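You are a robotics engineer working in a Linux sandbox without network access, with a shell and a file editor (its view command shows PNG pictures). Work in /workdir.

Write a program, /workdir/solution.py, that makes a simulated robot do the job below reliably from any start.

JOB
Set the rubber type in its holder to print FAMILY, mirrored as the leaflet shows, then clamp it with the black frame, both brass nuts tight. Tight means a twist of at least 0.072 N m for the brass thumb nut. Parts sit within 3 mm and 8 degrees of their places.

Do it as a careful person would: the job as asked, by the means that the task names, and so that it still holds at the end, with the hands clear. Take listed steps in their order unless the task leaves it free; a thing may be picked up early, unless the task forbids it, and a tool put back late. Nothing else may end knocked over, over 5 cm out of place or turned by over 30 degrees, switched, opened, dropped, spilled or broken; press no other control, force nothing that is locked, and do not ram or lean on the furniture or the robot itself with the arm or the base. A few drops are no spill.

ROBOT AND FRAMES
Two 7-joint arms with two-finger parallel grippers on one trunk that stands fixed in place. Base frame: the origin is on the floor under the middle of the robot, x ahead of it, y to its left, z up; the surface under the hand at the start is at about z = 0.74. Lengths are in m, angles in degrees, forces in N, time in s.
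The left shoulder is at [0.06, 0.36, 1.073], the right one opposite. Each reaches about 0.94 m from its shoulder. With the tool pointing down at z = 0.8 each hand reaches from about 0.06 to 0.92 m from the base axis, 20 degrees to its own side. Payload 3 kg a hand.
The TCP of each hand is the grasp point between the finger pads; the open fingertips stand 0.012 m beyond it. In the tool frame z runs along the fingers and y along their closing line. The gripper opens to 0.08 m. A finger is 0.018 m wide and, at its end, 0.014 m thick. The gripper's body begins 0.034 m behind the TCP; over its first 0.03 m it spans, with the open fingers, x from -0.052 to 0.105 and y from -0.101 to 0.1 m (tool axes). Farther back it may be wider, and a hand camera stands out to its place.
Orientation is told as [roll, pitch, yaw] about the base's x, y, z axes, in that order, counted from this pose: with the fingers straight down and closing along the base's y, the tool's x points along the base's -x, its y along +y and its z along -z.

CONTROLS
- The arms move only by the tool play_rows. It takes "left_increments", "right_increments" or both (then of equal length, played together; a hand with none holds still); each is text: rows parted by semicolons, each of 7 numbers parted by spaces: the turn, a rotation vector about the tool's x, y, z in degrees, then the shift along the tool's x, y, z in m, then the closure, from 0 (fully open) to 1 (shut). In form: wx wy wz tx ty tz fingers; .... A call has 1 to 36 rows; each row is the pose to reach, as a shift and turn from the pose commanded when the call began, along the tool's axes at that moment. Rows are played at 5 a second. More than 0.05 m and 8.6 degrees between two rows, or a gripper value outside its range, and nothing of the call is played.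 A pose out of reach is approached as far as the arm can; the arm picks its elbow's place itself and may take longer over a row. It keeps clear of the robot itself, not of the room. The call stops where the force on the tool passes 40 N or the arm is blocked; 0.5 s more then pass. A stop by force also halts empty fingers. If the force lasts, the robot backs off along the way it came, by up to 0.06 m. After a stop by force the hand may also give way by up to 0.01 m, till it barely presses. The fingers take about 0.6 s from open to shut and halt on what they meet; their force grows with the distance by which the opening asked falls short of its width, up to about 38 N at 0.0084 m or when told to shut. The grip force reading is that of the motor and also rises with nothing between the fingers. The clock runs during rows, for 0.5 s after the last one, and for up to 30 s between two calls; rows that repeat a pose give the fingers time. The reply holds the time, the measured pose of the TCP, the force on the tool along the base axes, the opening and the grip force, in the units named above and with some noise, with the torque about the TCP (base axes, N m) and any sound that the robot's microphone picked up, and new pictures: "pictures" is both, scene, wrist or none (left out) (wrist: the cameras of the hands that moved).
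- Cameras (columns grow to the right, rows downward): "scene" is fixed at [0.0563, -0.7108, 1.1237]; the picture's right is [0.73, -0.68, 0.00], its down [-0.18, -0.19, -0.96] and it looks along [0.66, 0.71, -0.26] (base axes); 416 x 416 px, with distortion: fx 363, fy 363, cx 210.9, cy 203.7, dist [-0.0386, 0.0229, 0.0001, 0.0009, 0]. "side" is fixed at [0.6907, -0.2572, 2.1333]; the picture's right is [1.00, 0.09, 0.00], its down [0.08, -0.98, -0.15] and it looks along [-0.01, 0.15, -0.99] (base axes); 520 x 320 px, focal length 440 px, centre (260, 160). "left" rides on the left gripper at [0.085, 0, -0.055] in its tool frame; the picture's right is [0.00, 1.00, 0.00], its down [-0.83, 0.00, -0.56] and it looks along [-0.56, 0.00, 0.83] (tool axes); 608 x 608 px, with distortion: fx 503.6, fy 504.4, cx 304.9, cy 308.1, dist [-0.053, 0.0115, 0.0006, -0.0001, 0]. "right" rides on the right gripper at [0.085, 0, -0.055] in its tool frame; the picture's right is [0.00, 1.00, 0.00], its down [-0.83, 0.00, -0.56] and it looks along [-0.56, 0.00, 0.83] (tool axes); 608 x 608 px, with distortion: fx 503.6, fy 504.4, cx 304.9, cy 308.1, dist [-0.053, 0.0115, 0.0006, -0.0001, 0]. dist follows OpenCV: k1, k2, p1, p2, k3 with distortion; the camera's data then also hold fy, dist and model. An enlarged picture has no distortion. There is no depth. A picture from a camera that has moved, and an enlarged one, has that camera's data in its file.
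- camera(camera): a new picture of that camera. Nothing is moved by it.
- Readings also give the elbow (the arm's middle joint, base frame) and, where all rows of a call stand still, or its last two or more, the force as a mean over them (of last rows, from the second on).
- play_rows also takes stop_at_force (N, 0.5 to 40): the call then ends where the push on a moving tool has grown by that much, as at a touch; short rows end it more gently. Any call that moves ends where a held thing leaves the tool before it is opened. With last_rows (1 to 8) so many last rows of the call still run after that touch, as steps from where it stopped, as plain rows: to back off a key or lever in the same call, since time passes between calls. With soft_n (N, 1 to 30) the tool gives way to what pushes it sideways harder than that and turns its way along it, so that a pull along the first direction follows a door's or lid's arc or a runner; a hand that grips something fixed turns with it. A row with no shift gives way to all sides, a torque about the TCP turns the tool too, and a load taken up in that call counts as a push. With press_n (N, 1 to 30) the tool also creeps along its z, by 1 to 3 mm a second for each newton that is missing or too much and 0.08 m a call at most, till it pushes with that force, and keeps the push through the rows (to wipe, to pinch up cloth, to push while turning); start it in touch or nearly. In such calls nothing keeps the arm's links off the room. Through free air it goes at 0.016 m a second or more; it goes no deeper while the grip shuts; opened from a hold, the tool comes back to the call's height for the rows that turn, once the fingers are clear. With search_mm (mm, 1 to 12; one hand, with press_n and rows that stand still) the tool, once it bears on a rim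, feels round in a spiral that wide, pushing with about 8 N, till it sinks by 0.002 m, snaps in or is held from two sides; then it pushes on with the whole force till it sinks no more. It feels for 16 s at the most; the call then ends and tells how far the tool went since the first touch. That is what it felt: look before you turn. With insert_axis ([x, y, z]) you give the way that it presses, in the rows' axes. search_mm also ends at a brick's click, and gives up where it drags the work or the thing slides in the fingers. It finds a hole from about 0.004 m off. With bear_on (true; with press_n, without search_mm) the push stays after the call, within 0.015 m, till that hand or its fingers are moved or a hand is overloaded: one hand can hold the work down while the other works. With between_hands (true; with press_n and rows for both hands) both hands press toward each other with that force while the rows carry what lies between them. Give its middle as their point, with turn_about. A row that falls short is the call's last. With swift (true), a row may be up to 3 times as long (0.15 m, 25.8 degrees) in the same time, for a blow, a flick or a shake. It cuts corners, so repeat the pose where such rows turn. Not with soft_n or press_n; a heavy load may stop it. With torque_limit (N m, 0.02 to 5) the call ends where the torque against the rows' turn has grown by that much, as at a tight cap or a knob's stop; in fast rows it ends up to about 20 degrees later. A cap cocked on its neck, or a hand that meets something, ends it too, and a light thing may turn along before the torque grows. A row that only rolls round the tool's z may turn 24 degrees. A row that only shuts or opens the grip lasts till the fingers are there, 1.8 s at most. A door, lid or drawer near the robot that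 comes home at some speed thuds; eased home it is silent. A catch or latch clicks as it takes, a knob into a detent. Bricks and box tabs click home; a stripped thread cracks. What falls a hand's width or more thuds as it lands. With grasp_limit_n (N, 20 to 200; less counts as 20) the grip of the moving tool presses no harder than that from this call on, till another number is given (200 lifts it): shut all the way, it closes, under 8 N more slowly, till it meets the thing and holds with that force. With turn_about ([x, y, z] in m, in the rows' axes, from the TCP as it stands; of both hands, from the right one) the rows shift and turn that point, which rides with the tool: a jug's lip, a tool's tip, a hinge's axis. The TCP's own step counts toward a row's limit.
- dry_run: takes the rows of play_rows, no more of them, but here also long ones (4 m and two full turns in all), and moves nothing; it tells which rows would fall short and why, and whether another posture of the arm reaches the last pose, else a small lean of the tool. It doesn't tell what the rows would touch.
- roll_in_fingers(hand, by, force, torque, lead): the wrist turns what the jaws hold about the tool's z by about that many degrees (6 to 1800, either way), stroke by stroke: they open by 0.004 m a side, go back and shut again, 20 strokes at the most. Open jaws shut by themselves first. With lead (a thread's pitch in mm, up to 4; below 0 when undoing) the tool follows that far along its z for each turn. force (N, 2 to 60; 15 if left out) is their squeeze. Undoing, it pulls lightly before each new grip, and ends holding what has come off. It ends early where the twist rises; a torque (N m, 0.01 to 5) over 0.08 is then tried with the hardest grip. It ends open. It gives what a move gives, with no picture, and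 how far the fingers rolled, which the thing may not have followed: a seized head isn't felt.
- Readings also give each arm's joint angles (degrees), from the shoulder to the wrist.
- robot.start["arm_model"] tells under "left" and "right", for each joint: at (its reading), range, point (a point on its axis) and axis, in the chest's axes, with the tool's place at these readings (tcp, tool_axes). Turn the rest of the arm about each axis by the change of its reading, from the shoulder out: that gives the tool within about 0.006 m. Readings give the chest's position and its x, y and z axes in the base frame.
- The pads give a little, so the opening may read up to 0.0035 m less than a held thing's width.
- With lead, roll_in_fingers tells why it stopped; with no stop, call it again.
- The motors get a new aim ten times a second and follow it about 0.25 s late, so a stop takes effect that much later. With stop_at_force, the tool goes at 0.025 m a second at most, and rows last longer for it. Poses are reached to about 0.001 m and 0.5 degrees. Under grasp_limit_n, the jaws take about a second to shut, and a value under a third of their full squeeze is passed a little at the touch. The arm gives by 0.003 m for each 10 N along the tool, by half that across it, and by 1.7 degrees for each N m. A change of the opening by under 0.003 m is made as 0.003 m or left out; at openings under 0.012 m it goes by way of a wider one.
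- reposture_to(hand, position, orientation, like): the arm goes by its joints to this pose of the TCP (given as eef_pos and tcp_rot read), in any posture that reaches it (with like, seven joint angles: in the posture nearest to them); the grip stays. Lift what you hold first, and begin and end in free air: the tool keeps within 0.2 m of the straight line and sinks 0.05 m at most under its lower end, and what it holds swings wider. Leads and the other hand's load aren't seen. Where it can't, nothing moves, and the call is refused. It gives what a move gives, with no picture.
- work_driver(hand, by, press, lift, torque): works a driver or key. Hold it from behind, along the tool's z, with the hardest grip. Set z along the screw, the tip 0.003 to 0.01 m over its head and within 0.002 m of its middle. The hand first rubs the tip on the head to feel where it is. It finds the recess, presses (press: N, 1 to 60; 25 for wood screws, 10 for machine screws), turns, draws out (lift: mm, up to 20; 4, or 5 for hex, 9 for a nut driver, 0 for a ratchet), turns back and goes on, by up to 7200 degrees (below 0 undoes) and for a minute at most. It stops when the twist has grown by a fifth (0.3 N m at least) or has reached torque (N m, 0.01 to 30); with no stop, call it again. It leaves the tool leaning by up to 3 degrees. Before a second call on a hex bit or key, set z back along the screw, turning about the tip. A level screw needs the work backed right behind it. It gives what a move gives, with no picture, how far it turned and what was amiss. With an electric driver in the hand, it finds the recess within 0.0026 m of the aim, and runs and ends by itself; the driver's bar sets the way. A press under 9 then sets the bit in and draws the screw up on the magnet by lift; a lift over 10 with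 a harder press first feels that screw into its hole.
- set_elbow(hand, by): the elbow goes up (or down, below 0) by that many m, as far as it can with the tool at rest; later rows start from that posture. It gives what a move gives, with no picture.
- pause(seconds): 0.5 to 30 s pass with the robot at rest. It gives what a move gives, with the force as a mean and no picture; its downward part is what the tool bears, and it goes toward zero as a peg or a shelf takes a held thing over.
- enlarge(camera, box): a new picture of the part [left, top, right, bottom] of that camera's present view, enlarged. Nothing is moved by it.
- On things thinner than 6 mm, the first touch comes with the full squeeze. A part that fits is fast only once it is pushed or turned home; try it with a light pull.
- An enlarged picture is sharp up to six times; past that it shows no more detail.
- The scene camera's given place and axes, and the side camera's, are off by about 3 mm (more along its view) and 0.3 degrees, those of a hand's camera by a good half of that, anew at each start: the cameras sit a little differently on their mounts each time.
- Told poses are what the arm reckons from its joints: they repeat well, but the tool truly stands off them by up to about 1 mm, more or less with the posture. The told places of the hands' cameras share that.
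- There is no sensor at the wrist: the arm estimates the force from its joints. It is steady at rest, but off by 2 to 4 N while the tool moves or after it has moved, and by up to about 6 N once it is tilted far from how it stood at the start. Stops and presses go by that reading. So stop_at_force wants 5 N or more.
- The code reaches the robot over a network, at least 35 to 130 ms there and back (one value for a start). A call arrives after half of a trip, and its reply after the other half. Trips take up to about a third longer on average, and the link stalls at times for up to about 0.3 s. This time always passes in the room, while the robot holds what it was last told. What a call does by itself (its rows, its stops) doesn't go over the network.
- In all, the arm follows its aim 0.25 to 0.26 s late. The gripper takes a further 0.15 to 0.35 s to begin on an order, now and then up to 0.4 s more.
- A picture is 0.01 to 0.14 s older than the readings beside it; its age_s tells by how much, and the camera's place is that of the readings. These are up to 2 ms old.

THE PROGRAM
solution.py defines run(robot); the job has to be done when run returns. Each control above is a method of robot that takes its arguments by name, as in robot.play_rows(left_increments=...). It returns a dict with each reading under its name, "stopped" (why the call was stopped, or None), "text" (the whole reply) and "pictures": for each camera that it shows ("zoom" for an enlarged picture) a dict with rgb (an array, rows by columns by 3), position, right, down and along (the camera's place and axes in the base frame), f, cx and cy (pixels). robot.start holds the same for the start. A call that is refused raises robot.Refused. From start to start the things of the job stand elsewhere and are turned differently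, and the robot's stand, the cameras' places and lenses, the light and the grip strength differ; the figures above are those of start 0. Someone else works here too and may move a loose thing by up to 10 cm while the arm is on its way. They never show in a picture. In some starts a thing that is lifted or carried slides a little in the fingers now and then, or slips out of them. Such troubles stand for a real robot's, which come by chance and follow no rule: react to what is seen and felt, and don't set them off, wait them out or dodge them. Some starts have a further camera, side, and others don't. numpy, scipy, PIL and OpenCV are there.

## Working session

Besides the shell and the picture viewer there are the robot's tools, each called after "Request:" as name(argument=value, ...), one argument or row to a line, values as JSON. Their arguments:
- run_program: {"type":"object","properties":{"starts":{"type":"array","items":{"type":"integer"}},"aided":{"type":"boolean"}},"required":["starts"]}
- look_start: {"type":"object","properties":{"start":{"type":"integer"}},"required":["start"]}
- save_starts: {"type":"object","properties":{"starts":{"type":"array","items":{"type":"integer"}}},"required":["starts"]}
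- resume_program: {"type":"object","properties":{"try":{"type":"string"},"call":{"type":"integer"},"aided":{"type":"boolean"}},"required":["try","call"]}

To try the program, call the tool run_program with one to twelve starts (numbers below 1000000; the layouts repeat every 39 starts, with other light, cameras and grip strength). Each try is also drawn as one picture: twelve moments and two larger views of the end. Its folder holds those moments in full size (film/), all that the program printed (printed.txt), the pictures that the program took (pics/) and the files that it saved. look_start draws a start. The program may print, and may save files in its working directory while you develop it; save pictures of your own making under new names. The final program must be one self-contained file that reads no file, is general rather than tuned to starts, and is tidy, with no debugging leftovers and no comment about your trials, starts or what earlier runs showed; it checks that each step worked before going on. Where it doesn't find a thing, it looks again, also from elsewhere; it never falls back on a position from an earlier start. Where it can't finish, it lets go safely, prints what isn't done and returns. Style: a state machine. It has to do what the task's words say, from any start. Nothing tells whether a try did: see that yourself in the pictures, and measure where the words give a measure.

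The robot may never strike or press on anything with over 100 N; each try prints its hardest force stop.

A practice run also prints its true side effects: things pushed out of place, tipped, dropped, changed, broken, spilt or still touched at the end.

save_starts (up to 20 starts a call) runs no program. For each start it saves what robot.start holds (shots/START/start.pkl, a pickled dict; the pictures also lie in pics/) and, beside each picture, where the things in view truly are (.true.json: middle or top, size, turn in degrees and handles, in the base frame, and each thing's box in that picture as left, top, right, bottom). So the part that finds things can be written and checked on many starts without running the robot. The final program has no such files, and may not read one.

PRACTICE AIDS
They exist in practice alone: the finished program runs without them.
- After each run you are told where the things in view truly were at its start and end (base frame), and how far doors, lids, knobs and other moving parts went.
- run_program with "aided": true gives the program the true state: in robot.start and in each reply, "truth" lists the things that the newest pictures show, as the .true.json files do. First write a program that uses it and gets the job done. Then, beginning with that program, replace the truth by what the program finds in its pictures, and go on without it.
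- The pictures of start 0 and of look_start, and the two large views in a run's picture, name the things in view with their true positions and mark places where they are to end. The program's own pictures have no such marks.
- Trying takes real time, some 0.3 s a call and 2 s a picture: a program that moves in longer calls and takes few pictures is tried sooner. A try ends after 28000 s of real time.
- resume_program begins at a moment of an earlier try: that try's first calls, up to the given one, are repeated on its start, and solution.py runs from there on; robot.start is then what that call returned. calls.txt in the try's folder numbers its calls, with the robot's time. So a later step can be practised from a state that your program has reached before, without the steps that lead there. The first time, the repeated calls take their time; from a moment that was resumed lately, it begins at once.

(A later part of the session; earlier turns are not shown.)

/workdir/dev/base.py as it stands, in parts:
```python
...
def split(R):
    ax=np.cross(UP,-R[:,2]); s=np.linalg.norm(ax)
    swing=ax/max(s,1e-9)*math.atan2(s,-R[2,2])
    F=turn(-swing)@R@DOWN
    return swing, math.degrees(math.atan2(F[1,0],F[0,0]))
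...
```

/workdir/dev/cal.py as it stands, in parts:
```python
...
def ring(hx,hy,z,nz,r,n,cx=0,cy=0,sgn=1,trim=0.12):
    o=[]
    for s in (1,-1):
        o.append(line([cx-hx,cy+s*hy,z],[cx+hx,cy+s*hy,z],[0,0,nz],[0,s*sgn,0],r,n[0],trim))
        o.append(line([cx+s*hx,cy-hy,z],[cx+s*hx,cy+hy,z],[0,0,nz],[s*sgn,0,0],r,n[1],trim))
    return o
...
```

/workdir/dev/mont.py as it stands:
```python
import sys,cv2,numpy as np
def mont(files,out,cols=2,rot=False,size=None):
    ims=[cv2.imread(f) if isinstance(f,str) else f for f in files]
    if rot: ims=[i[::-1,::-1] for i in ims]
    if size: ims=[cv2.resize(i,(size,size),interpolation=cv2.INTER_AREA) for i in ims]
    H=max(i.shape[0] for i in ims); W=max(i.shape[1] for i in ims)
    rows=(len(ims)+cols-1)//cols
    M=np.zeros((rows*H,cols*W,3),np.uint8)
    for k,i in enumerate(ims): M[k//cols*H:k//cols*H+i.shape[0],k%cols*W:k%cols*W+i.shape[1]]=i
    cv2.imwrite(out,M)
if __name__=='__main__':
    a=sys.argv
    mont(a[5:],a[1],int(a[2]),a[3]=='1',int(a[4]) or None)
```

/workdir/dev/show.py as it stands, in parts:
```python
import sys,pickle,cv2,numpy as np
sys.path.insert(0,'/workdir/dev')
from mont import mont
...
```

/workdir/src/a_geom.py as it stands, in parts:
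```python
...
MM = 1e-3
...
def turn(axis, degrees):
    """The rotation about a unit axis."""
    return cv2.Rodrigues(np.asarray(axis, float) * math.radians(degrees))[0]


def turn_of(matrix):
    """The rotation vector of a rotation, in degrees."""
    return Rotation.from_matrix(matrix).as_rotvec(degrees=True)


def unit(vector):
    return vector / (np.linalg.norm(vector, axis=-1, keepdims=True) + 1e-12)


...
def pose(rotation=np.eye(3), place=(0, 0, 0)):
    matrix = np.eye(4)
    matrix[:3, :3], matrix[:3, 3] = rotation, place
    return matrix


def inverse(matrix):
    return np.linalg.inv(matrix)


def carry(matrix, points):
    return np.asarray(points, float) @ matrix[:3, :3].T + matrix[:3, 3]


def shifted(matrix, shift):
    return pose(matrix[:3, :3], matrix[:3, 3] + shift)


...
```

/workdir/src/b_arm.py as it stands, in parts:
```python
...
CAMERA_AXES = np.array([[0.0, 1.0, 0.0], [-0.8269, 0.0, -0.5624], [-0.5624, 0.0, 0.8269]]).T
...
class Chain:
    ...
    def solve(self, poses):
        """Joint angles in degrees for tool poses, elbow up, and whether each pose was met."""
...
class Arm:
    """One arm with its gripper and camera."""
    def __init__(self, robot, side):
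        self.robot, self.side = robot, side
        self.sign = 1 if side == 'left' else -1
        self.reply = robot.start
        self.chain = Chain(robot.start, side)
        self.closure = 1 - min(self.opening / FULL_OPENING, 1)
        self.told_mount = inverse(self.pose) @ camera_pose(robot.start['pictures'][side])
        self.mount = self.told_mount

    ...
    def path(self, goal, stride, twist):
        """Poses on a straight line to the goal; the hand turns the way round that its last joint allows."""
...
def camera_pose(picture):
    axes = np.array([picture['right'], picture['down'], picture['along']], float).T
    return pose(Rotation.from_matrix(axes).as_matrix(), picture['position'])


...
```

```bash
cd /workdir/src && cat > c_shapes.py <<'E'

# ---------------------------------------------------------------- shapes (in mm, the origin in the middle of the foot)

def edge(a, b, face1, face2, fillet=0.0, weight=1.0, crease=0.6, pitch=3.0):
    """Points along the edge between two faces: place, direction, both normals, fillet and weights."""
    a, b, face1, face2 = np.array([a, b, face1, face2], float)
    length = np.linalg.norm(b - a)
    count = max(2, round(length / pitch))
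    inset = min(1.2 / length, 0.25)
    places = a + np.linspace(inset, 1 - inset, count)[:, None] * (b - a) - fillet * (face1 + face2)
    rest = [*unit(b - a), *face1, *face2, fillet * MM, weight, weight * crease]
    return np.c_[places * MM, np.tile(rest, (count, 1))]


def rim(corners, z, facing, **options):
    """The edges of a level polygon; its walls face to the right of the way round."""
    corners = [np.array([x, y, z], float) for x, y in corners]
    return [edge(a, b, facing * Z, np.cross(unit(b - a), Z), **options)
            for a, b in zip(corners, corners[1:] + corners[:1])]


def rectangle(x, y, middle=0.0):
    return [(middle - x, -y), (middle + x, -y), (middle + x, y), (middle - x, y)]


def posts(x, y, low, high, middle=0.0, **options):
    return [edge([middle + i * x, j * y, low], [middle + i * x, j * y, high], i * X, j * Y, **options)
            for i in (1, -1) for j in (1, -1)]


def circle(radius, z, facing, middle=0.0, hole=False, weight=1.0, crease=0.6, count=28):
    around = np.arange(count) * math.tau / count
    out = np.c_[np.cos(around), np.sin(around), 0 * around]
    return [np.c_[(radius * out + [middle, 0, z]) * MM, np.cross(Z, out), np.tile(facing * Z, (count, 1)),
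                  -out if hole else out, np.tile([0, weight, weight * crease], (count, 1))]]


def box(x, y, z):
    return np.array([x, y, z], float).T * MM


def pierces(points, eye, solid):
    """Whether the line from each point to the eye passes through a box."""
    ray = eye - points
    ray = np.where(abs(ray) < 1e-9, 1e-9, ray)
    a, b = (solid[0] - points) / ray, (solid[1] - points) / ray
    enter, leave = np.minimum(a, b).max(-1), np.maximum(a, b).min(-1)
    return (leave > enter) & (leave > 0) & (enter < 1)


class Shape:
    """The edges that a thing shows and the boxes that it fills."""

    def __init__(self, edges, solids, cores=()):
        self.edges, self.solids, self.cores = np.vstack(edges), solids, cores
        self.corners = np.array([corner for solid in solids for corner in itertools.product(*solid.T)])
        self.middle = (self.corners.min(0) + self.corners.max(0)) / 2
        self.radius = np.linalg.norm(self.corners - self.middle, axis=1).max()

    def outline(self, eye):
        """Place, direction and weight of the edge points that show from a point in the shape's own frame."""
        axis, along, face1, face2, (fillet, weight, crease) = (*np.split(self.edges[:, :12], 4, 1), self.edges[:, 12:].T)
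        sight = unit(eye - axis)
        seen1, seen2 = (sight * face1).sum(1), (sight * face2).sum(1)
        both = (seen1 > 0) & (seen2 > 0)
        outward = unit(np.cross(along, sight))
        outward *= np.sign((outward * (face1 + face2)).sum(1))[:, None]
        outward[both] = unit(face1 + face2)[both]
        points = axis + fillet[:, None] * outward
        weight = np.where(both, crease * (np.minimum(seen1, seen2) > 0.08), weight)
        shows = (np.maximum(seen1, seen2) > 0.12) & (weight > 0)
        for core in self.cores:
            shows &= ~pierces(points, eye, core)
        return points[shows], along[shows], weight[shows]


WORD = 'FAMILY'
LETTERS = {
    'F': [(-7.1, 3.9), (0.8, 3.9), (0.8, 2.3), (-6, 2.3), (-6, -3.2), (0.8, -3.2), (0.8, -9.6), (7.1, -9.6),
          (7.1, 9.6), (-7.1, 9.6)],
    'A': [(-8.8, -9.6), (-2.8, -9.6), (-2, -7.2), (2, -7.2), (2.8, -9.6), (8.8, -9.6), (3.1, 9.6), (-3.1, 9.6)],
    'M': [(-9.3, -9.6), (9.3, -9.6), (9.3, 9.6), (1.85, 9.6), (0, 2.4), (-1.85, 9.6), (-9.3, 9.6)],
    'I': rectangle(3.15, 9.6),
    'L': [(0.8, -3.5), (-7.1, -3.5), (-7.1, -9.6), (7.1, -9.6), (7.1, 9.6), (0.8, 9.6)],
    'Y': [(-3, -2.2), (-3, -9.6), (3, -9.6), (3, -2.2), (9, 9.6), (2.3, 9.6), (0, 5), (-2.3, 9.6), (-9, 9.6)],
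}
PITCH, POCKET_DEPTH, STUD_X, STUD_HEIGHT = 26 * MM, 6 * MM, 112 * MM, 15 * MM
HOLDER_HEIGHT, BOARD_HEIGHT, FLANGE_HEIGHT, FRAME_HEIGHT = 16 * MM, 9 * MM, 6.5 * MM, 7.5 * MM


def type_shape(letter=None):
    """A piece of type: a flange, a body, a cream plate and, if it is known, the raised letter, its top toward y."""
    edges = rim(rectangle(10.2, 11), 28.9, 1, crease=1) + rim(rectangle(10.8, 12), 28.4, 1, fillet=0.7, crease=0)
    edges += posts(10.8, 12, 6.5, 28.4, fillet=0.7) + posts(10.9, 15.9, 0, 6.5, fillet=0.7)
    edges += rim(rectangle(10.9, 15.9), 0, -1, fillet=0.7) + rim(rectangle(10.9, 15.9), 6.5, 1, fillet=0.7)
    if letter:
        edges += rim(LETTERS[letter], 31, 1, fillet=0.3, crease=0) + rim(LETTERS[letter], 29, -1)
    cores = [box((-10.1, 10.1), (-10.9, 10.9), (0.7, 28.7)), box((-10.2, 10.2), (-15.2, 15.2), (0.7, 5.8))]
    solids = [box((-10.8, 10.8), (-12, 12), (0, 31)), box((-10.9, 10.9), (-15.9, 15.9), (0, 6.5))]
    return Shape(edges, solids, cores)


def nut_shape(ring=True):
    """The thumb nut; only its top has a sunk ring."""
    edges = circle(10.8, 10.9, 1) + circle(10.8, 0, -1) + posts(10.9, 10.9, 0, 10.9, fillet=10.9, crease=0)
    edges += circle(2.8, 10.2, 1, hole=True, crease=1, count=12) + circle(2.8, 0, -1, hole=True, crease=1, count=12)
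    if ring:
        edges += circle(6.8, 10.9, 1, hole=True, weight=0.3, crease=1, count=20)
    return Shape(edges, [box((-10.9, 10.9), (-10.9, 10.9), (0, 10.9))])


def frame_shape():
    edges = []
    for z, facing in ((7.5, 1), (0, -1)):
        for corners in (rectangle(126, 23), rectangle(77.2, 12.95)[::-1]):
            edges += rim(corners, z, facing, fillet=0.3, crease=0, pitch=5)
    bars = [((-126, 126), (12.95, 23)), ((-126, 126), (-23, -12.95)), ((77.2, 126), (-23, 23)), ((-126, -77.2), (-23, 23))]
    solids = [box(x, y, (0, 7.5)) for x, y in bars]
    return Shape(edges, solids, [solid + np.array([[0.4], [-0.4]]) * MM for solid in solids])


def holder_shape():
    """The holder; its origin is in the middle of its top, and its x runs along the word."""
    edges = rim(rectangle(128, 28), 0, 1, fillet=0.5, crease=0.5, pitch=6)
    for pocket in range(6):
        edges += rim(rectangle(11.7, 16.7, (pocket - 2.5) * 26)[::-1], 0, 1, fillet=0.2, crease=0.5, pitch=6)
    solids = [box((-134, 134), (-35, 35), (-16, -8)), box((-128, 128), (-28, 28), (-16, 0))]
    solids += [box((x - 2.5, x + 2.5), (-2.5, 2.5), (0, 15)) for x in (-112, 112)]
    return Shape(edges, solids)


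TYPE, NUT, PLAIN_NUT, FRAME, HOLDER = type_shape(), nut_shape(), nut_shape(False), frame_shape(), holder_shape()
TYPES = {letter: type_shape(letter) for letter in WORD}

E
cat > d_vision.py <<'E'

# ---------------------------------------------------------------- seeing

class View:
    """An undistorted picture with the pose of its camera."""

    def __init__(self, picture, arm):
        self.focal = np.array([picture['f'], picture.get('fy', picture['f'])])
        self.centre = np.array([picture['cx'], picture['cy']]) - 0.5
        rgb = picture['rgb']
        if 'dist' in picture:
            lens = np.array([[self.focal[0], 0, self.centre[0]], [0, self.focal[1], self.centre[1]], [0, 0, 1]])
            rgb = cv2.undistort(rgb, lens, np.array(picture['dist']))
        self.log = np.log(cv2.GaussianBlur(rgb.astype(np.float32), (0, 0), 0.9) + 12)
        self.grain = np.median(np.linalg.norm(self.log[:, 2::4] - self.log[:, :-2:4], axis=2)) / 2
        self.tool = camera_pose(picture) @ inverse(arm.told_mount)
        self.pose = self.tool @ arm.mount
        self.opening = arm.opening

    @property
    def eye(self):
        return self.pose[:3, 3]

    def project(self, points):
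        local = (points - self.eye) @ self.pose[:3, :3]
        return local[..., :2] / np.maximum(local[..., 2:], 1e-3) * self.focal + self.centre

    def sample(self, points, image=None):
        """The picture's values at a two-dimensional array of points."""
        pixels = self.project(points).astype(np.float32)
        return cv2.remap(self.log if image is None else image, pixels, None, cv2.INTER_LINEAR,
                         borderMode=cv2.BORDER_REPLICATE)

    def shows(self, points, screens=()):
        """Whether points are in the picture, and hidden neither by the fingers nor by (pose, box) screens."""
        pixels = self.project(points)
        free = ((pixels > 8) & (pixels < np.array(self.log.shape[1::-1]) - 8)).all(-1)
        half = self.opening / 2 / MM
        fingers = [(self.tool, box((-13, 12), sorted((sign * (half - 2), sign * (half + 30))), (-40, 14))) for sign in (1, -1)]
        for frame, solid in [*fingers, *screens] if self.opening is not None else screens:
            back = inverse(frame)
            free &= ~pierces(carry(back, points), carry(back, self.eye), solid)
        return free

    def outline(self, shape, placing):
        points, along, weight = shape.outline(carry(inverse(placing), self.eye))
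        return carry(placing, points), along @ placing[:3, :3].T, weight

    def strength(self, slope):
        """How surely a change of colour for each pixel is an edge, from 0 to 1."""
        return np.clip((slope - 1.5 * self.grain - 0.002) / 0.025, 0, 1)

    def edges_near(self, points, along, reach):
        """For each edge point: the direction across its edge, how far along that the picture has an edge, how strong."""
        across = unit(np.cross(along, points - self.eye))
        pixel = np.linalg.norm(points - self.eye, axis=1) / self.focal[0]
        count = int(max(reach / np.median(pixel), 1.5) * 2)
        steps = np.arange(-count - 3, count + 4) / 2
        line = points[:, None] + (steps * pixel[:, None])[..., None] * across[:, None]
        profile = sum(self.sample(line + side * (pixel[:, None] * along)[:, None]) for side in (-2, 0, 2)) / 3
        slope = np.linalg.norm(profile[:, 4:] - profile[:, :-4], axis=2) / 2
        before, here, after = slope[:, :-2], slope[:, 1:-1], slope[:, 2:]
        steps = steps[3:-3]
        peaks = (here >= before) & (here >= after)
        merit = peaks * np.sqrt(here) * np.exp(-2 * (steps * 2 / count) ** 2 * 0.5)
        best = np.arange(len(points)), merit.argmax(1)
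        before, here, after = before[best], here[best], after[best]
        between = 0.25 * (before - after) / np.minimum(before - 2 * here + after, -1e-9)
        return across, (steps[best[1]] + between.clip(-0.5, 0.5)) * pixel, self.strength(here) * peaks[best], pixel


def fit(shape, views, guess, reaches=(3, 2, 1.2, 0.7, 0.5), doubt=(20, 20, 20, 40, 40, 40), screens=()):
    """Moves a shape till its edges lie on those of the pictures; gives its pose and the share of edges that agree.

    The doubt tells how far off the guess may be: in mm along, and in degrees about, the shape's own axes.
    """
    stiffness = np.diag(1 / np.r_[np.array(doubt[:3]) * MM, np.radians(doubt[3:])] ** 2)
    centre = pose(place=shape.middle)
    placing, agreement = guess, 0.0
    for reach in np.array(reaches) * MM:
        found = []
        for view in views:
            points, along, weight = view.outline(shape, placing)
            free = view.shows(points, screens)
            if free.sum() > 4:
                across, offset, strength, pixel = view.edges_near(points[free], along[free], reach)
                across = across @ placing[:3, :3]
                lever = carry(inverse(placing @ centre), points[free])
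                found.append(np.c_[across, np.cross(lever, across), offset, strength, weight[free], pixel])
        if not found:
            return guess, 0.0
        found = np.vstack(found)
        jacobian, (offset, strength, weight, pixel) = found[:, :6], found[:, 6:].T
        strayed = inverse(guess @ centre) @ placing @ centre
        strayed = np.r_[strayed[:3, 3], np.radians(turn_of(strayed[:3, :3]))]
        scale = np.maximum(reach / 3, pixel / 2)
        step = np.zeros(6)
        for _ in range(4):
            trust = weight * strength / (scale ** 2 + (offset - jacobian @ step) ** 2) / 4
            step = np.linalg.solve(jacobian.T @ (trust[:, None] * jacobian) + stiffness,
                                   jacobian.T @ (trust * offset) - stiffness @ strayed)
        placing = placing @ centre @ pose(Rotation.from_rotvec(step[3:]).as_matrix(), step[:3]) @ inverse(centre)
        miss = (offset - jacobian @ step) / np.maximum(0.4 * MM, pixel)
        agreement = (weight * strength * np.exp(-miss ** 2 / 2)).sum() / weight.sum()
    return placing, agreement


def level_grid(centre, cell, count):
    """Points on a level square, so many cells to each side of its centre; the first index runs along x."""
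    steps = np.arange(-count, count + 1) * cell
    return centre + np.stack([*np.meshgrid(steps, steps, indexing='ij'), np.zeros((len(steps),) * 2)], -1)


def edge_maps(view, centre, cell, count, bins=12):
    """For each of some directions, where on a level plane the picture seems to have an edge that runs so."""
    grid = level_grid(centre, cell / 3, 3 * count + 1)
    flat = view.sample(grid)
    dx, dy = (cv2.Sobel(flat, cv2.CV_32F, *order) / 8 for order in ((0, 1), (1, 0)))
    xx, yy, xy = (cv2.GaussianBlur((a * b).sum(2), (0, 0), 1) for a, b in ((dx, dx), (dy, dy), (dx, dy)))
    pixel = np.linalg.norm(centre - view.eye) / view.focal[0]
    slope = np.sqrt(np.hypot(xx - yy, 2 * xy)) * min(1, 3 * pixel / cell) ** 0.5
    strength = view.strength(slope) * view.shows(grid)
    normal = np.arctan2(2 * xy, xx - yy) / 2
    maps = []
    for direction in np.arange(bins) * math.pi / bins:
        answer = (strength * np.sin(normal - direction) ** 12).astype(np.float32)
        answer = cv2.GaussianBlur(cv2.dilate(answer, np.ones((5, 5))), (0, 0), 2)[1::3, 1::3]
        maps.append(answer - 0.6 * cv2.blur(answer, (9, 9)))
    return np.array(maps)


def sweep(shape, views, turns, centre, reach, cell, rises=(0.0,), keep=10):
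    """Tries a shape in all given turns at all places around a centre; gives the poses that match best."""
    span = round(reach / cell)
    margin = round((1.5 * shape.radius + max(np.abs(rises))) / cell) + 1
    slack = round(max(np.abs(rises)) / cell) + 1
    size = 2 * (span + slack) + 1
    maps = [np.lib.stride_tricks.sliding_window_view(edge_maps(view, centre, cell, span + slack + margin), (size, size), (1, 2))
            for view in views]
    tries = []
    for rotation in turns:
        placing = pose(rotation, centre - rotation @ shape.middle)
        total = 0
        for view, windows in zip(views, maps):
            points, along, weight = view.outline(shape, placing)
            drop = (points - view.eye) / (view.eye[2] - points[:, 2:])
            cells = np.round((points + drop * (points[:, 2:] - centre[2]) - centre)[:, :2] / cell).astype(int)
            cells = cells.clip(-margin, margin) + margin
            along = along + drop * along[:, 2:]
            bins = np.round(np.arctan2(along[:, 1], along[:, 0]) / math.pi * len(windows)).astype(int) % len(windows)
            score = np.tensordot(weight.astype(np.float32), windows[bins, cells[:, 0], cells[:, 1]], 1) - 0.12 * weight.sum()
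            slant = (centre - view.eye)[:2] / (view.eye[2] - centre[2])
            starts = (slack + np.round(np.outer(rises, slant) / cell)).astype(int).clip(0, 2 * slack)
            total = total + np.array([score[i:i + 2 * span + 1, j:j + 2 * span + 1] for i, j in starts])
        k, i, j = np.unravel_index(total.argmax(), total.shape)
        tries.append((total[k, i, j], shifted(placing, [(i - span) * cell, (j - span) * cell, rises[k]])))
    tries.sort(key=lambda entry: -entry[0])
    return [placing for _, placing in tries[:keep]]

E
cat > /workdir/dev/data.py <<'E'
import sys,pickle,glob,cv2,numpy as np,time,types
sys.path.insert(0,'/workdir/dev')
from mont import mont
src=''.join(open(f).read() for f in sorted(glob.glob('/workdir/src/[a-z]_*.py')))
open('/tmp/core.py','w').write(src); sys.path.insert(0,'/tmp')
import core
from core import *
def runs():
    out={}
    for f in sorted(glob.glob('/workdir/runs/0*_start*/log.pkl')):
        if 9<=int(f.split('/')[-2][:3])<=11: out[int(f.split('start')[-1].split('/')[0])]=f
    return out
def load(n): return pickle.load(open(runs()[n],'rb'))
def mk(d,mounts=None):
    pic=dict(d); pic['rgb']=cv2.imdecode(d['png'],1)
    arm=types.SimpleNamespace(told_mount=d['told_mount'],mount=(mounts or {}).get(d['side'],d['told_mount']),opening=d['opening'])
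    v=View(pic,arm); v.side=d['side']; return v
def img(v): return np.clip(np.exp(v.log)-12,0,255).astype(np.uint8)[...,::-1].copy()
def draw(v,items,im=None,rot=True,text=None):
    im=img(v) if im is None else im
    for shape,T,col in items:
        P,_,w=v.outline(shape,T)
        for u in v.project(P):
            if abs(u).max()<5000: cv2.circle(im,tuple((u*16).astype(int)),24,col,-1,cv2.LINE_AA,4)
    if rot: im=im[::-1,::-1].copy()
    if text: cv2.putText(im,text,(5,30),0,0.9,(255,255,0),2)
    return im
E
cd /workdir; cat > dev/t_hold.py <<'E'
from data import *
ims=[]
for n in runs():
    L=load(n); v=mk(L['first']); H=np.array([t['centre'] for t in L['truth'] if 'holder' in t['name']][0])
    t=time.time()
    c=sweep(HOLDER,[v],[turn(Z,-90+a) for a in range(-30,31,3)],np.array([0.66,-0.05,0.765]),0.2,2.5*MM,keep=3)
    r=max((fit(HOLDER,[v],T,(5,3,2,1),(10,10,5,1,1,5)) for T in c),key=lambda e:e[1])
    vs=[mk(d) for d in L['holder']]
    r2=fit(HOLDER,vs,r[0],(4,2,1,.5,.5),(10,10,5,1,1,5))
    print(n,round(time.time()-t,1),((r[0][:3,3]-H)*1000).round(1),round(r[1],2),((r2[0][:3,3]-H)*1000).round(1),(turn_of(r2[0][:3,:3]@turn(Z,90))).round(2),round(r2[1],2),round(v.grain,4))
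E
cd dev; python3 t_hold.py
```

```text
1 2.4 [-0.1  0.7  3.7] 0.94 [-0.8  1.5  3.9] [-0.1   0.3   0.11] 0.71 0.0052
25 2.3 [2.8 1.6 2.8] 0.94 [1.8 3.  2.7] [ 0.14 -0.34  0.07] 0.82 0.0029
0 2.3 [-1.4  3.7  4. ] 0.92 [-0.8  3.3  2.5] [ 0.3  -0.15 -0.21] 0.7 0.0026
10 2.3 [-3.4  0.1  2.6] 0.91 [-2.2  0.3 -1.4] [ 0.11 -1.08  0.04] 0.57 0.0035
14 2.3 [-0.2  0.2  3.8] 0.96 [-0.3  0.4  2.4] [-0.12 -0.48 -0.09] 0.87 0.0032
15 2.3 [ 1.  -1.2  3.8] 0.94 [ 1.4 -1.4 -0.2] [-0.22 -0.88 -0.21] 0.54 0.0025
19 2.0 [ 0.7  0.1 -1.8] 0.9 [ 1.8 -0.6 -1.5] [0.32 0.01 0.26] 0.68 0.0042
21 1.9 [0.5 3.3 1.9] 0.93 [-0.6  2.8  2.5] [-0.25  0.06 -0.13] 0.53 0.0051
22 2.0 [-1.4  0.1  4.8] 0.9 [ 0.6 -0.   3.1] [ 0.19 -0.57  0.22] 0.75 0.0042
23 1.8 [1.2 1.3 2.1] 0.94 [0.2 2.  2.3] [-0.57  0.03 -0.27] 0.62 0.0037
3 1.9 [2.1 0.7 0.4] 0.95 [1.3 0.2 0.7] [-0.02  0.3   0.07] 0.58 0.003
4 2.1 [ 0.2 -0.8  4. ] 0.94 [ 0.5 -0.1  3.7] [-0.09 -0.57  0.28] 0.75 0.0031
5 2.2 [1.2 1.1 5.2] 0.93 [-0.   0.9  4.6] [ 0.01 -0.25  0.32] 0.71 0.0024
9 1.8 [-2.5 -0.4  6.2] 0.91 [-1.7  0.   2.5] [-0.36 -1.09 -0.19] 0.68 0.0052
```

```bash
cd /workdir/dev; cat > t_pad0.py <<'E'
from data import *
V=dict(A=(6.3,9.2,12.2),B=(4.6,-0.7,13.2),C=(1.1,-0.7,13.5),E=(-3.8,-0.5,13.7),F=(-7.9,-0.7,12.5),H=(-10.5,-0.5,7.1),J=(-9.9,-0.7,2.3),K=(-10.4,-0.6,-4.0),L=(-11.3,7.9,-3.8))
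ims=[]
for n,k in ((25,0),(1,2)):
    L=load(n); v=mk(L['survey'][k]); im=img(v); im=np.clip((im/255.)**0.6*255,0,255).astype(np.uint8)
    im=cv2.resize(im,None,fx=5,fy=5,interpolation=cv2.INTER_CUBIC)
    for s in (1,-1):
        for name,(x,y,z) in V.items():
            u=(v.project(carry(v.tool,np.array([x,s*(40+y),z])*MM))+0.5)*5
            cv2.circle(im,tuple(u.astype(int)),3,(0,0,255),-1); cv2.putText(im,name,tuple(u.astype(int)),0,0.7,(0,255,0),2)
    ims+=[im[2100:3040,:700],im[2100:3040,-700:]]
mont(ims,'/tmp/m.png',4)
E
python3 t_pad0.py; python3 -c "
import cv2; i=cv2.imread('/tmp/m.png'); cv2.imwrite('/tmp/m.png',cv2.resize(i,None,fx=0.65,fy=0.65,interpolation=cv2.INTER_AREA))"
```

```text
(no output)
```

View /tmp/m.png

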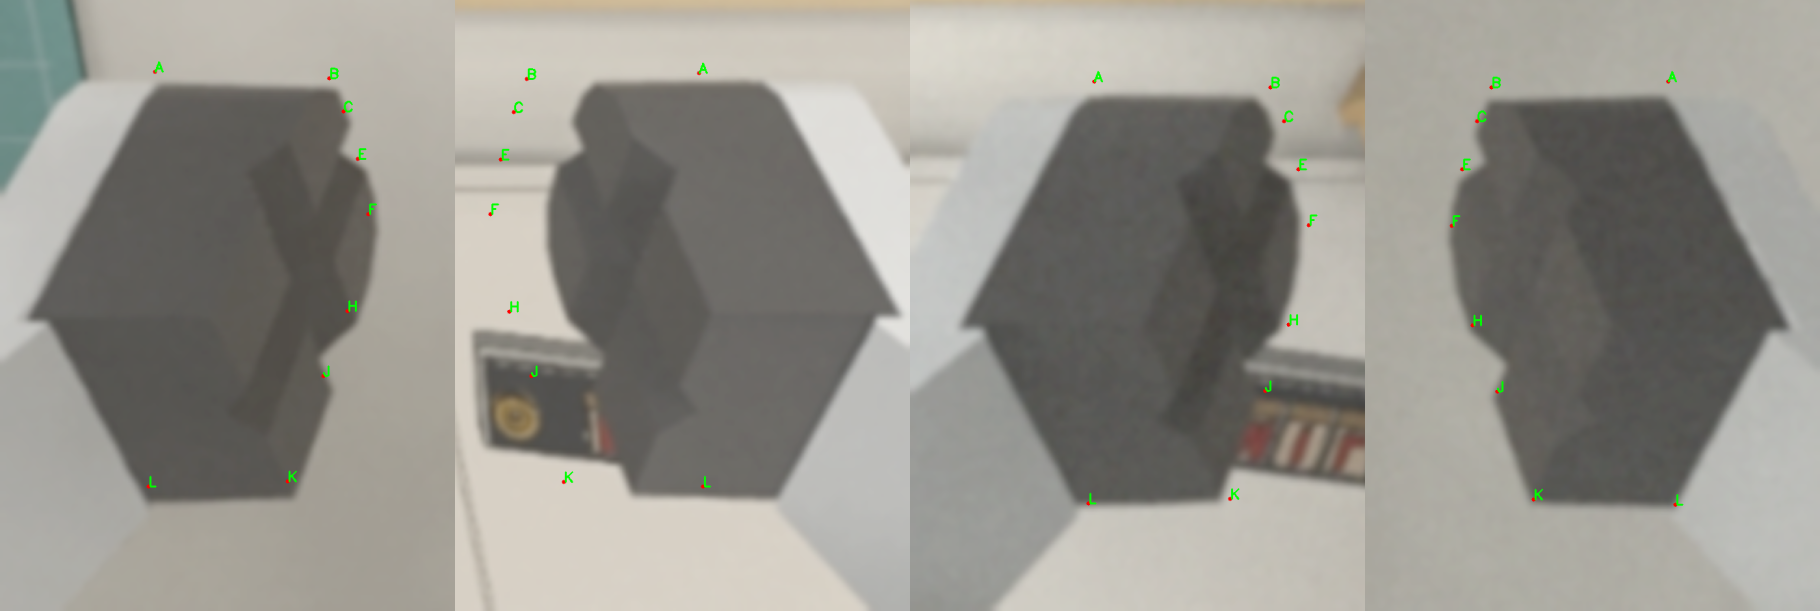

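```bash
cd /workdir/dev; cat > t_pad.py <<'E'
from data import *
from scipy.optimize import least_squares
V=dict(M=(6.6,9.2,-4.0),A=(6.3,9.2,12.2),B=(4.6,-0.7,13.2),C=(1.1,-0.7,13.5),E=(-3.8,-0.5,13.7),F=(-7.9,-0.7,12.5),H=(-10.5,-0.5,7.1),J=(-9.9,-0.7,2.3),K=(-10.4,-0.6,-4.0),L=(-11.3,7.9,-3.8))
V={k:np.array(v) for k,v in V.items()}
ED=['MA','AB','BC','EF','FH','JK','KL']
class R: pass
views=[]
for i in range(39):
    r=R(); r.start=pickle.load(open(f'/workdir/shots/{i}/start.pkl','rb'))
    for s in ('left','right'):
        a=Arm(r,s); v=View(r.start['pictures'][s],a); v.op=v.opening; v.opening=None; v.tag=(i,s); v.log=v.log; views.append(v); v.mount=a.told_mount
def shape(V,op):
    e=[]
    for s in (1,-1):
        for a,b in ED:
            f=lambda p:[p[0],s*(op*500+p[1]),p[2]]
            e.append(edge(f(V[a]),f(V[b]),[.7,0,-.7],[-.7,0,.7],pitch=1.0))
    return Shape(e,[box((84,86),(-1,1),(-56,-54))])
for it in range(6):
    fits=[]
    for v in views:
        S=shape(V,0.08)
        T,q=fit(S,[v],v.tool,(4,3,2,1,.5,.4),(4,4,4,.15,.15,.15)); fits.append((T,q))
    q=np.array([f[1] for f in fits])
    # camera offset in tool frame
    D=np.array([np.r_[((inverse(T)@v.pose)[:3,3]-v.mount[:3,3])*1000,turn_of((inverse(T)@v.pose)[:3,:3]@v.mount[:3,:3].T)] for v,(T,_) in zip(views,fits)])
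    ok=q>np.median(q)*0.7
    print('q',np.sort(q)[[0,1,2,5,39,70]].round(2),'mean',D[ok].mean(0).round(2),'sd',D[ok].std(0).round(2), 'cam sd',(D[ok,:3]@CAMERA_AXES).std(0).round(2))
    rows=[];names=list(V)
    per={}
    for v,(T,_),o in zip(views,fits,ok):
        if not o: continue
        for s in (1,-1):
            for a,b in ED:
                f=np.linspace(.2,.8,6)[:,None]; P=(V[a]+f*(V[b]-V[a])+[0,40,0])*[1,s,1]*MM
                al=np.tile(unit((V[b]-V[a])*[1,s,1]),(6,1))
                ac,off,st,px=v.edges_near(carry(T,P),al@T[:3,:3].T,(1.0 if it<3 else .5)*MM)
                ac=ac@T[:3,:3]*[1,s,1]
                per.setdefault((a+b,s),[]).append(np.median(off)*1000)
                for k in range(6):
                    r=np.zeros(3*len(V)+1); r[3*names.index(a):][:3]=(1-f[k])*ac[k]; r[3*names.index(b):][:3]=f[k]*ac[k]; r[-1]=off[k]*1000
                    rows.append(r*st[k]/np.sqrt(1+(off[k]/3e-4)**2))
    A=np.array(rows); x=np.linalg.solve(A[:,:-1].T@A[:,:-1]+20*np.eye(3*len(V)),A[:,:-1].T@A[:,-1]).reshape(-1,3)
    m=D[ok,:3].mean(0)*[1,0,1]
    for k,n in enumerate(names): V[n]=V[n]+x[k]-m
print({k:tuple(v.round(2).tolist()) for k,v in V.items()})
print({k:(round(float(np.median(a)),2),round(float(np.std(a)),2)) for k,a in per.items()})
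told=np.array([v.mount[:3,3]*1000 for v in views]); print('told',told.mean(0),told.std(0),'true',(told+D[:,:3])[ok].mean(0),(told+D[:,:3])[ok].std(0))
E
python3 t_pad.py
```

```text
Traceback (most recent call last):
  File "/workdir/dev/t_pad.py", line 23, in <module>
    T,q=fit(S,[v],v.tool,(4,3,2,1,.5,.4),(4,4,4,.15,.15,.15)); fits.append((T,q))
        ~~~^^^^^^^^^^^^^^^^^^^^^^^^^^^^^^^^^^^^^^^^^^^^^^^^^^
  File "/tmp/core.py", line 444, in fit
    free = view.shows(points, screens)
  File "/tmp/core.py", line 398, in shows
    half = self.opening / 2 / MM
           ~~~~~~~~~~~~~^~~
TypeError: unsupported operand type(s) for /: 'NoneType' and 'int'
```

```bash
cd /workdir/dev; python3 - <<'E'
p='/workdir/src/d_vision.py'; s=open(p).read()
s=s.replace("""        self.opening = arm.opening

""","""        half = arm.opening / 2 / MM
        self.screens = [(self.tool, box((-13, 12), sorted((sign * (half - 2), sign * (half + 30))), (-40, 14)))
                        for sign in (1, -1)]

""")
s=s.replace("""        half = self.opening / 2 / MM
        fingers = [(self.tool, box((-13, 12), sorted((sign * (half - 2), sign * (half + 30))), (-40, 14))) for sign in (1, -1)]
        for frame, solid in [*fingers, *screens] if self.opening is not None else screens:
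""","""        for frame, solid in [*self.screens, *screens]:
""")
open(p,'w').write(s)
E
sed -i 's/v.op=v.opening; v.opening=None;/v.screens=[];/' t_pad.py; python3 t_pad.py
```

```text
q [0.52 0.64 0.64 0.78 0.81 0.87] mean [-2.36  0.16  2.15  0.01 -0.    0.  ] sd [1.44 1.35 1.74 0.07 0.01 0.06] cam sd [1.35 1.22 1.89]
q [0.55 0.83 0.83 0.83 0.88 0.93] mean [-0.13  0.18  0.17 -0.   -0.    0.01] sd [1.48 1.34 1.78 0.07 0.01 0.06] cam sd [1.34 1.23 1.96]
q [0.63 0.95 0.95 0.96 0.98 0.99] mean [ 0.03  0.18 -0.02 -0.01 -0.02  0.01] sd [1.48 1.33 1.8  0.07 0.01 0.06] cam sd [1.33 1.25 1.97]
q [0.64 0.97 0.97 0.98 0.99 1.  ] mean [-0.01  0.19 -0.02 -0.   -0.    0.01] sd [1.48 1.33 1.8  0.08 0.01 0.06] cam sd [1.33 1.25 1.97]
q [0.64 0.96 0.96 0.97 0.99 1.  ] mean [ 0.    0.19 -0.01 -0.    0.    0.01] sd [1.48 1.33 1.8  0.08 0.01 0.06] cam sd [1.33 1.25 1.97]
q [0.64 0.96 0.96 0.97 0.99 1.  ] mean [ 0.    0.19 -0.   -0.    0.    0.01] sd [1.48 1.33 1.8  0.08 0.01 0.06] cam sd [1.33 1.25 1.97]
{'M': (9.04, 9.15, -6.26), 'A': (8.72, 9.32, 9.77), 'B': (7.04, -0.62, 10.88), 'C': (3.56, -0.62, 11.21), 'E': (-1.35, -0.55, 11.48), 'F': (-5.69, -0.78, 10.0), 'H': (-8.03, -0.44, 4.84), 'J': (-7.39, -0.56, 0.04), 'K': (-7.58, -0.4, -5.73), 'L': (-8.51, 7.92, -5.46)}
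{('MA', 1): (0.01, 0.04), ('AB', 1): (-0.02, 0.05), ('BC', 1): (0.01, 0.06), ('EF', 1): (0.01, 0.06), ('FH', 1): (0.01, 0.06), ('JK', 1): (0.01, 0.03), ('KL', 1): (-0.01, 0.04), ('MA', -1): (0.01, 0.03), ('AB', -1): (-0.01, 0.05), ('BC', -1): (0.0, 0.03), ('EF', -1): (0.01, 0.04), ('FH', -1): (0.02, 0.06), ('JK', -1): (0.01, 0.03), ('KL', -1): (-0.0, 0.05)}
told [ 8.50390449e+01  5.65468110e-02 -5.47678443e+01] [0.85969042 0.96634265 0.53652226] true [ 85.04068477   0.23402768 -54.78010831] [1.1590893  0.93946036 1.68900884]
```

```bash
cd /workdir/dev; python3 - <<'E'
p='/workdir/src/c_shapes.py'; s=open(p).read()
s=s.replace("""TYPE, NUT, PLAIN_NUT""","""def pads_shape():
    \"\"\"The edges of both finger pads that the hand's camera sees, with the gripper open.\"\"\"
    runs = [[(9.0, 49.15, -6.3), (8.72, 49.32, 9.77), (7.04, 39.38, 10.88), (3.56, 39.38, 11.21)],
            [(-1.35, 39.45, 11.48), (-5.69, 39.22, 10.0), (-8.03, 39.56, 4.84)],
            [(-7.39, 39.44, 0.04), (-7.58, 39.6, -5.73), (-8.51, 47.92, -5.46)]]
    edges = [edge(np.multiply(a, mirror), np.multiply(b, mirror), X - Z, Z - X, pitch=1)
             for run in runs for a, b in zip(run, run[1:]) for mirror in ((1, 1, 1), (1, -1, 1))]
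    return Shape(edges, [box((84, 86), (-1, 1), (-56, -54))])


PADS = pads_shape()
TYPE, NUT, PLAIN_NUT""")
open(p,'w').write(s)
E
cat >> data.py <<'E'
def calib(L):
    m={}
    for side,ks in (('right',(0,1)),('left',(2,3))):
        v=mk(L['survey'][ks[0]]); v.screens=[]
        T,q=fit(PADS,[v],v.tool,(4,3,2,1,.5,.4),(4,4,4,.1,.1,.15))
        m[side]=inverse(T)@v.pose; m[side+'q']=q
    return m
E
cat > t_hold.py <<'E'
from data import *
A=[];B=[];C=[]
for n in runs():
    L=load(n); m=calib(L); v=mk(L['first'],m); H=np.array([t['centre'] for t in L['truth'] if 'holder' in t['name']][0]); H[2]=0.765
    G=pose(turn(Z,-90),H)
    r=fit(HOLDER,[v],G,(5,3,2,1),(10,10,5,1,1,5))
    vs=[mk(d,m) for d in L['holder']]
    r2=fit(HOLDER,vs,r[0],(4,2,1,.5,.5),(10,10,5,.1,.1,5))
    r3=[fit(HOLDER,[u],r2[0],(2,1,.5,.5),(10,10,5,.1,.1,5)) for u in vs]
    e=lambda r:((r[0][:3,3]-H)*1000)
    A.append(e(r));B.append(e(r2));C+=[e(x) for x in r3]
    print(n,round(m['rightq'],2),e(r).round(1),round(r[1],2),e(r2).round(1),(turn_of(r2[0][:3,:3]@turn(Z,90))).round(2),round(r2[1],2),*[(e(x).round(1),round(float(x[1]),2)) for x in r3])
for a in A,B,C: print(np.mean(a,0).round(2),np.std(a,0).round(2))
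E
python3 t_hold.py
```

```text
1 0.99 [-0.6 -0.4  0.9] 0.94 [-0.8  0.8  0.7] [-0.35  0.11  0.75] 0.55 (array([-1.7,  0.5,  0.1]), 0.87) (array([0.8, 0.9, 0.6]), 0.85)
25 0.98 [ 3.  -0.5  1. ] 0.94 [ 4.6  0.5 -1.9] [-0.45 -0.19 -0.35] 0.57 (array([ 4.3,  1.1, -0.3]), 0.58) (array([ 3.9, -1. ,  1. ]), 0.73)
0 0.99 [-1.   0.9  0.9] 0.92 [-1.3  1.1  0.7] [ 0.19 -0.65  0.04] 0.66 (array([-1.1,  0.8,  0.1]), 0.89) (array([1.1, 1.4, 0.2]), 0.9)
10 0.98 [-1.2 -1.7  0.9] 0.91 [-0.3 -0.6  0.5] [-0.61 -0.57 -0.09] 0.72 (array([-0.2, -1.7, -1.4]), 0.86) (array([ 0.2, -0.3, -0.3]), 0.87)
14 0.99 [ 0.7 -1.   0.9] 0.95 [-0.4 -1.1  1.2] [ 0.32 -0.15 -0.01] 0.55 (array([-0.3, -1.2,  0.7]), 0.89) (array([ 1.9,  0.3, -0.1]), 0.84)
15 0.99 [ 1.  -0.4  1.9] 0.94 [ 2.  -0.8 -1.3] [-0.08  0.04 -0.08] 0.7 (array([1.5, 0. , 0.6]), 0.86) (array([ 1.7, -1.9,  0.8]), 0.84)
19 0.99 [-1.3 -0.3  0.2] 0.89 [ 0.1  0.2 -3.4] [-0.48 -0.23 -0.16] 0.59 (array([-0.6,  1.1, -1.3]), 0.84) (array([ 0.4, -0.8, -0.7]), 0.86)
21 0.99 [-1.4  0.   0.1] 0.93 [-0.5 -0.3 -1.2] [-0.04 -0.15  0.03] 0.71 (array([-0.7, -0.1, -0.7]), 0.88) (array([ 0.4, -0.5, -0.5]), 0.87)
22 0.99 [-0.9  1.5  1. ] 0.9 [-0.7  1.4  0.6] [-0.04 -0.09  0.24] 0.62 (array([-0.6,  0.5, -0.5]), 0.88) (array([0.5, 1.6, 0.4]), 0.85)
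23 0.99 [ 0.3 -0.8  1.2] 0.94 [-0.9 -0.4  1.4] [-0.32 -0.09 -0.18] 0.6 (array([-0.6, -1.1,  0.1]), 0.84) (array([ 0.8, -0.1,  0.8]), 0.85)
3 0.99 [0.6 0.9 1.7] 0.95 [ 0.2  0.3 -1.3] [ 0.51 -0.06  0.24] 0.53 (array([1.5, 1.2, 1. ]), 0.87) (array([-0.2, -0.2,  0.1]), 0.83)
4 0.99 [0.7 0.8 1. ] 0.94 [-0.2  0.2  1.3] [ 0.5  -0.25  0.28] 0.68 (array([-0.2,  0.1,  0.7]), 0.88) (array([ 0.2, -0.3,  1.9]), 0.68)
5 0.98 [-0.   0.5  1.3] 0.93 [-0.7  0.7 -0.5] [-0.23 -0.5   0.03] 0.65 (array([-0.8,  0.9, -0.2]), 0.89) (array([1. , 0.4, 0.4]), 0.89)
9 0.99 [-0.6  0.6  1.4] 0.92 [-0.9  0.1  0.8] [-0.27 -0.13 -0.09] 0.59 (array([ 1. , -0.5, -0.3]), 0.81) (array([-0.9,  0.2,  0.6]), 0.84)
[-0.06  0.03  1.02] [1.16 0.85 0.48]
[ 0.02  0.15 -0.17] [1.49 0.71 1.39]
[0.48 0.04 0.15] [1.35 0.91 0.71]
```

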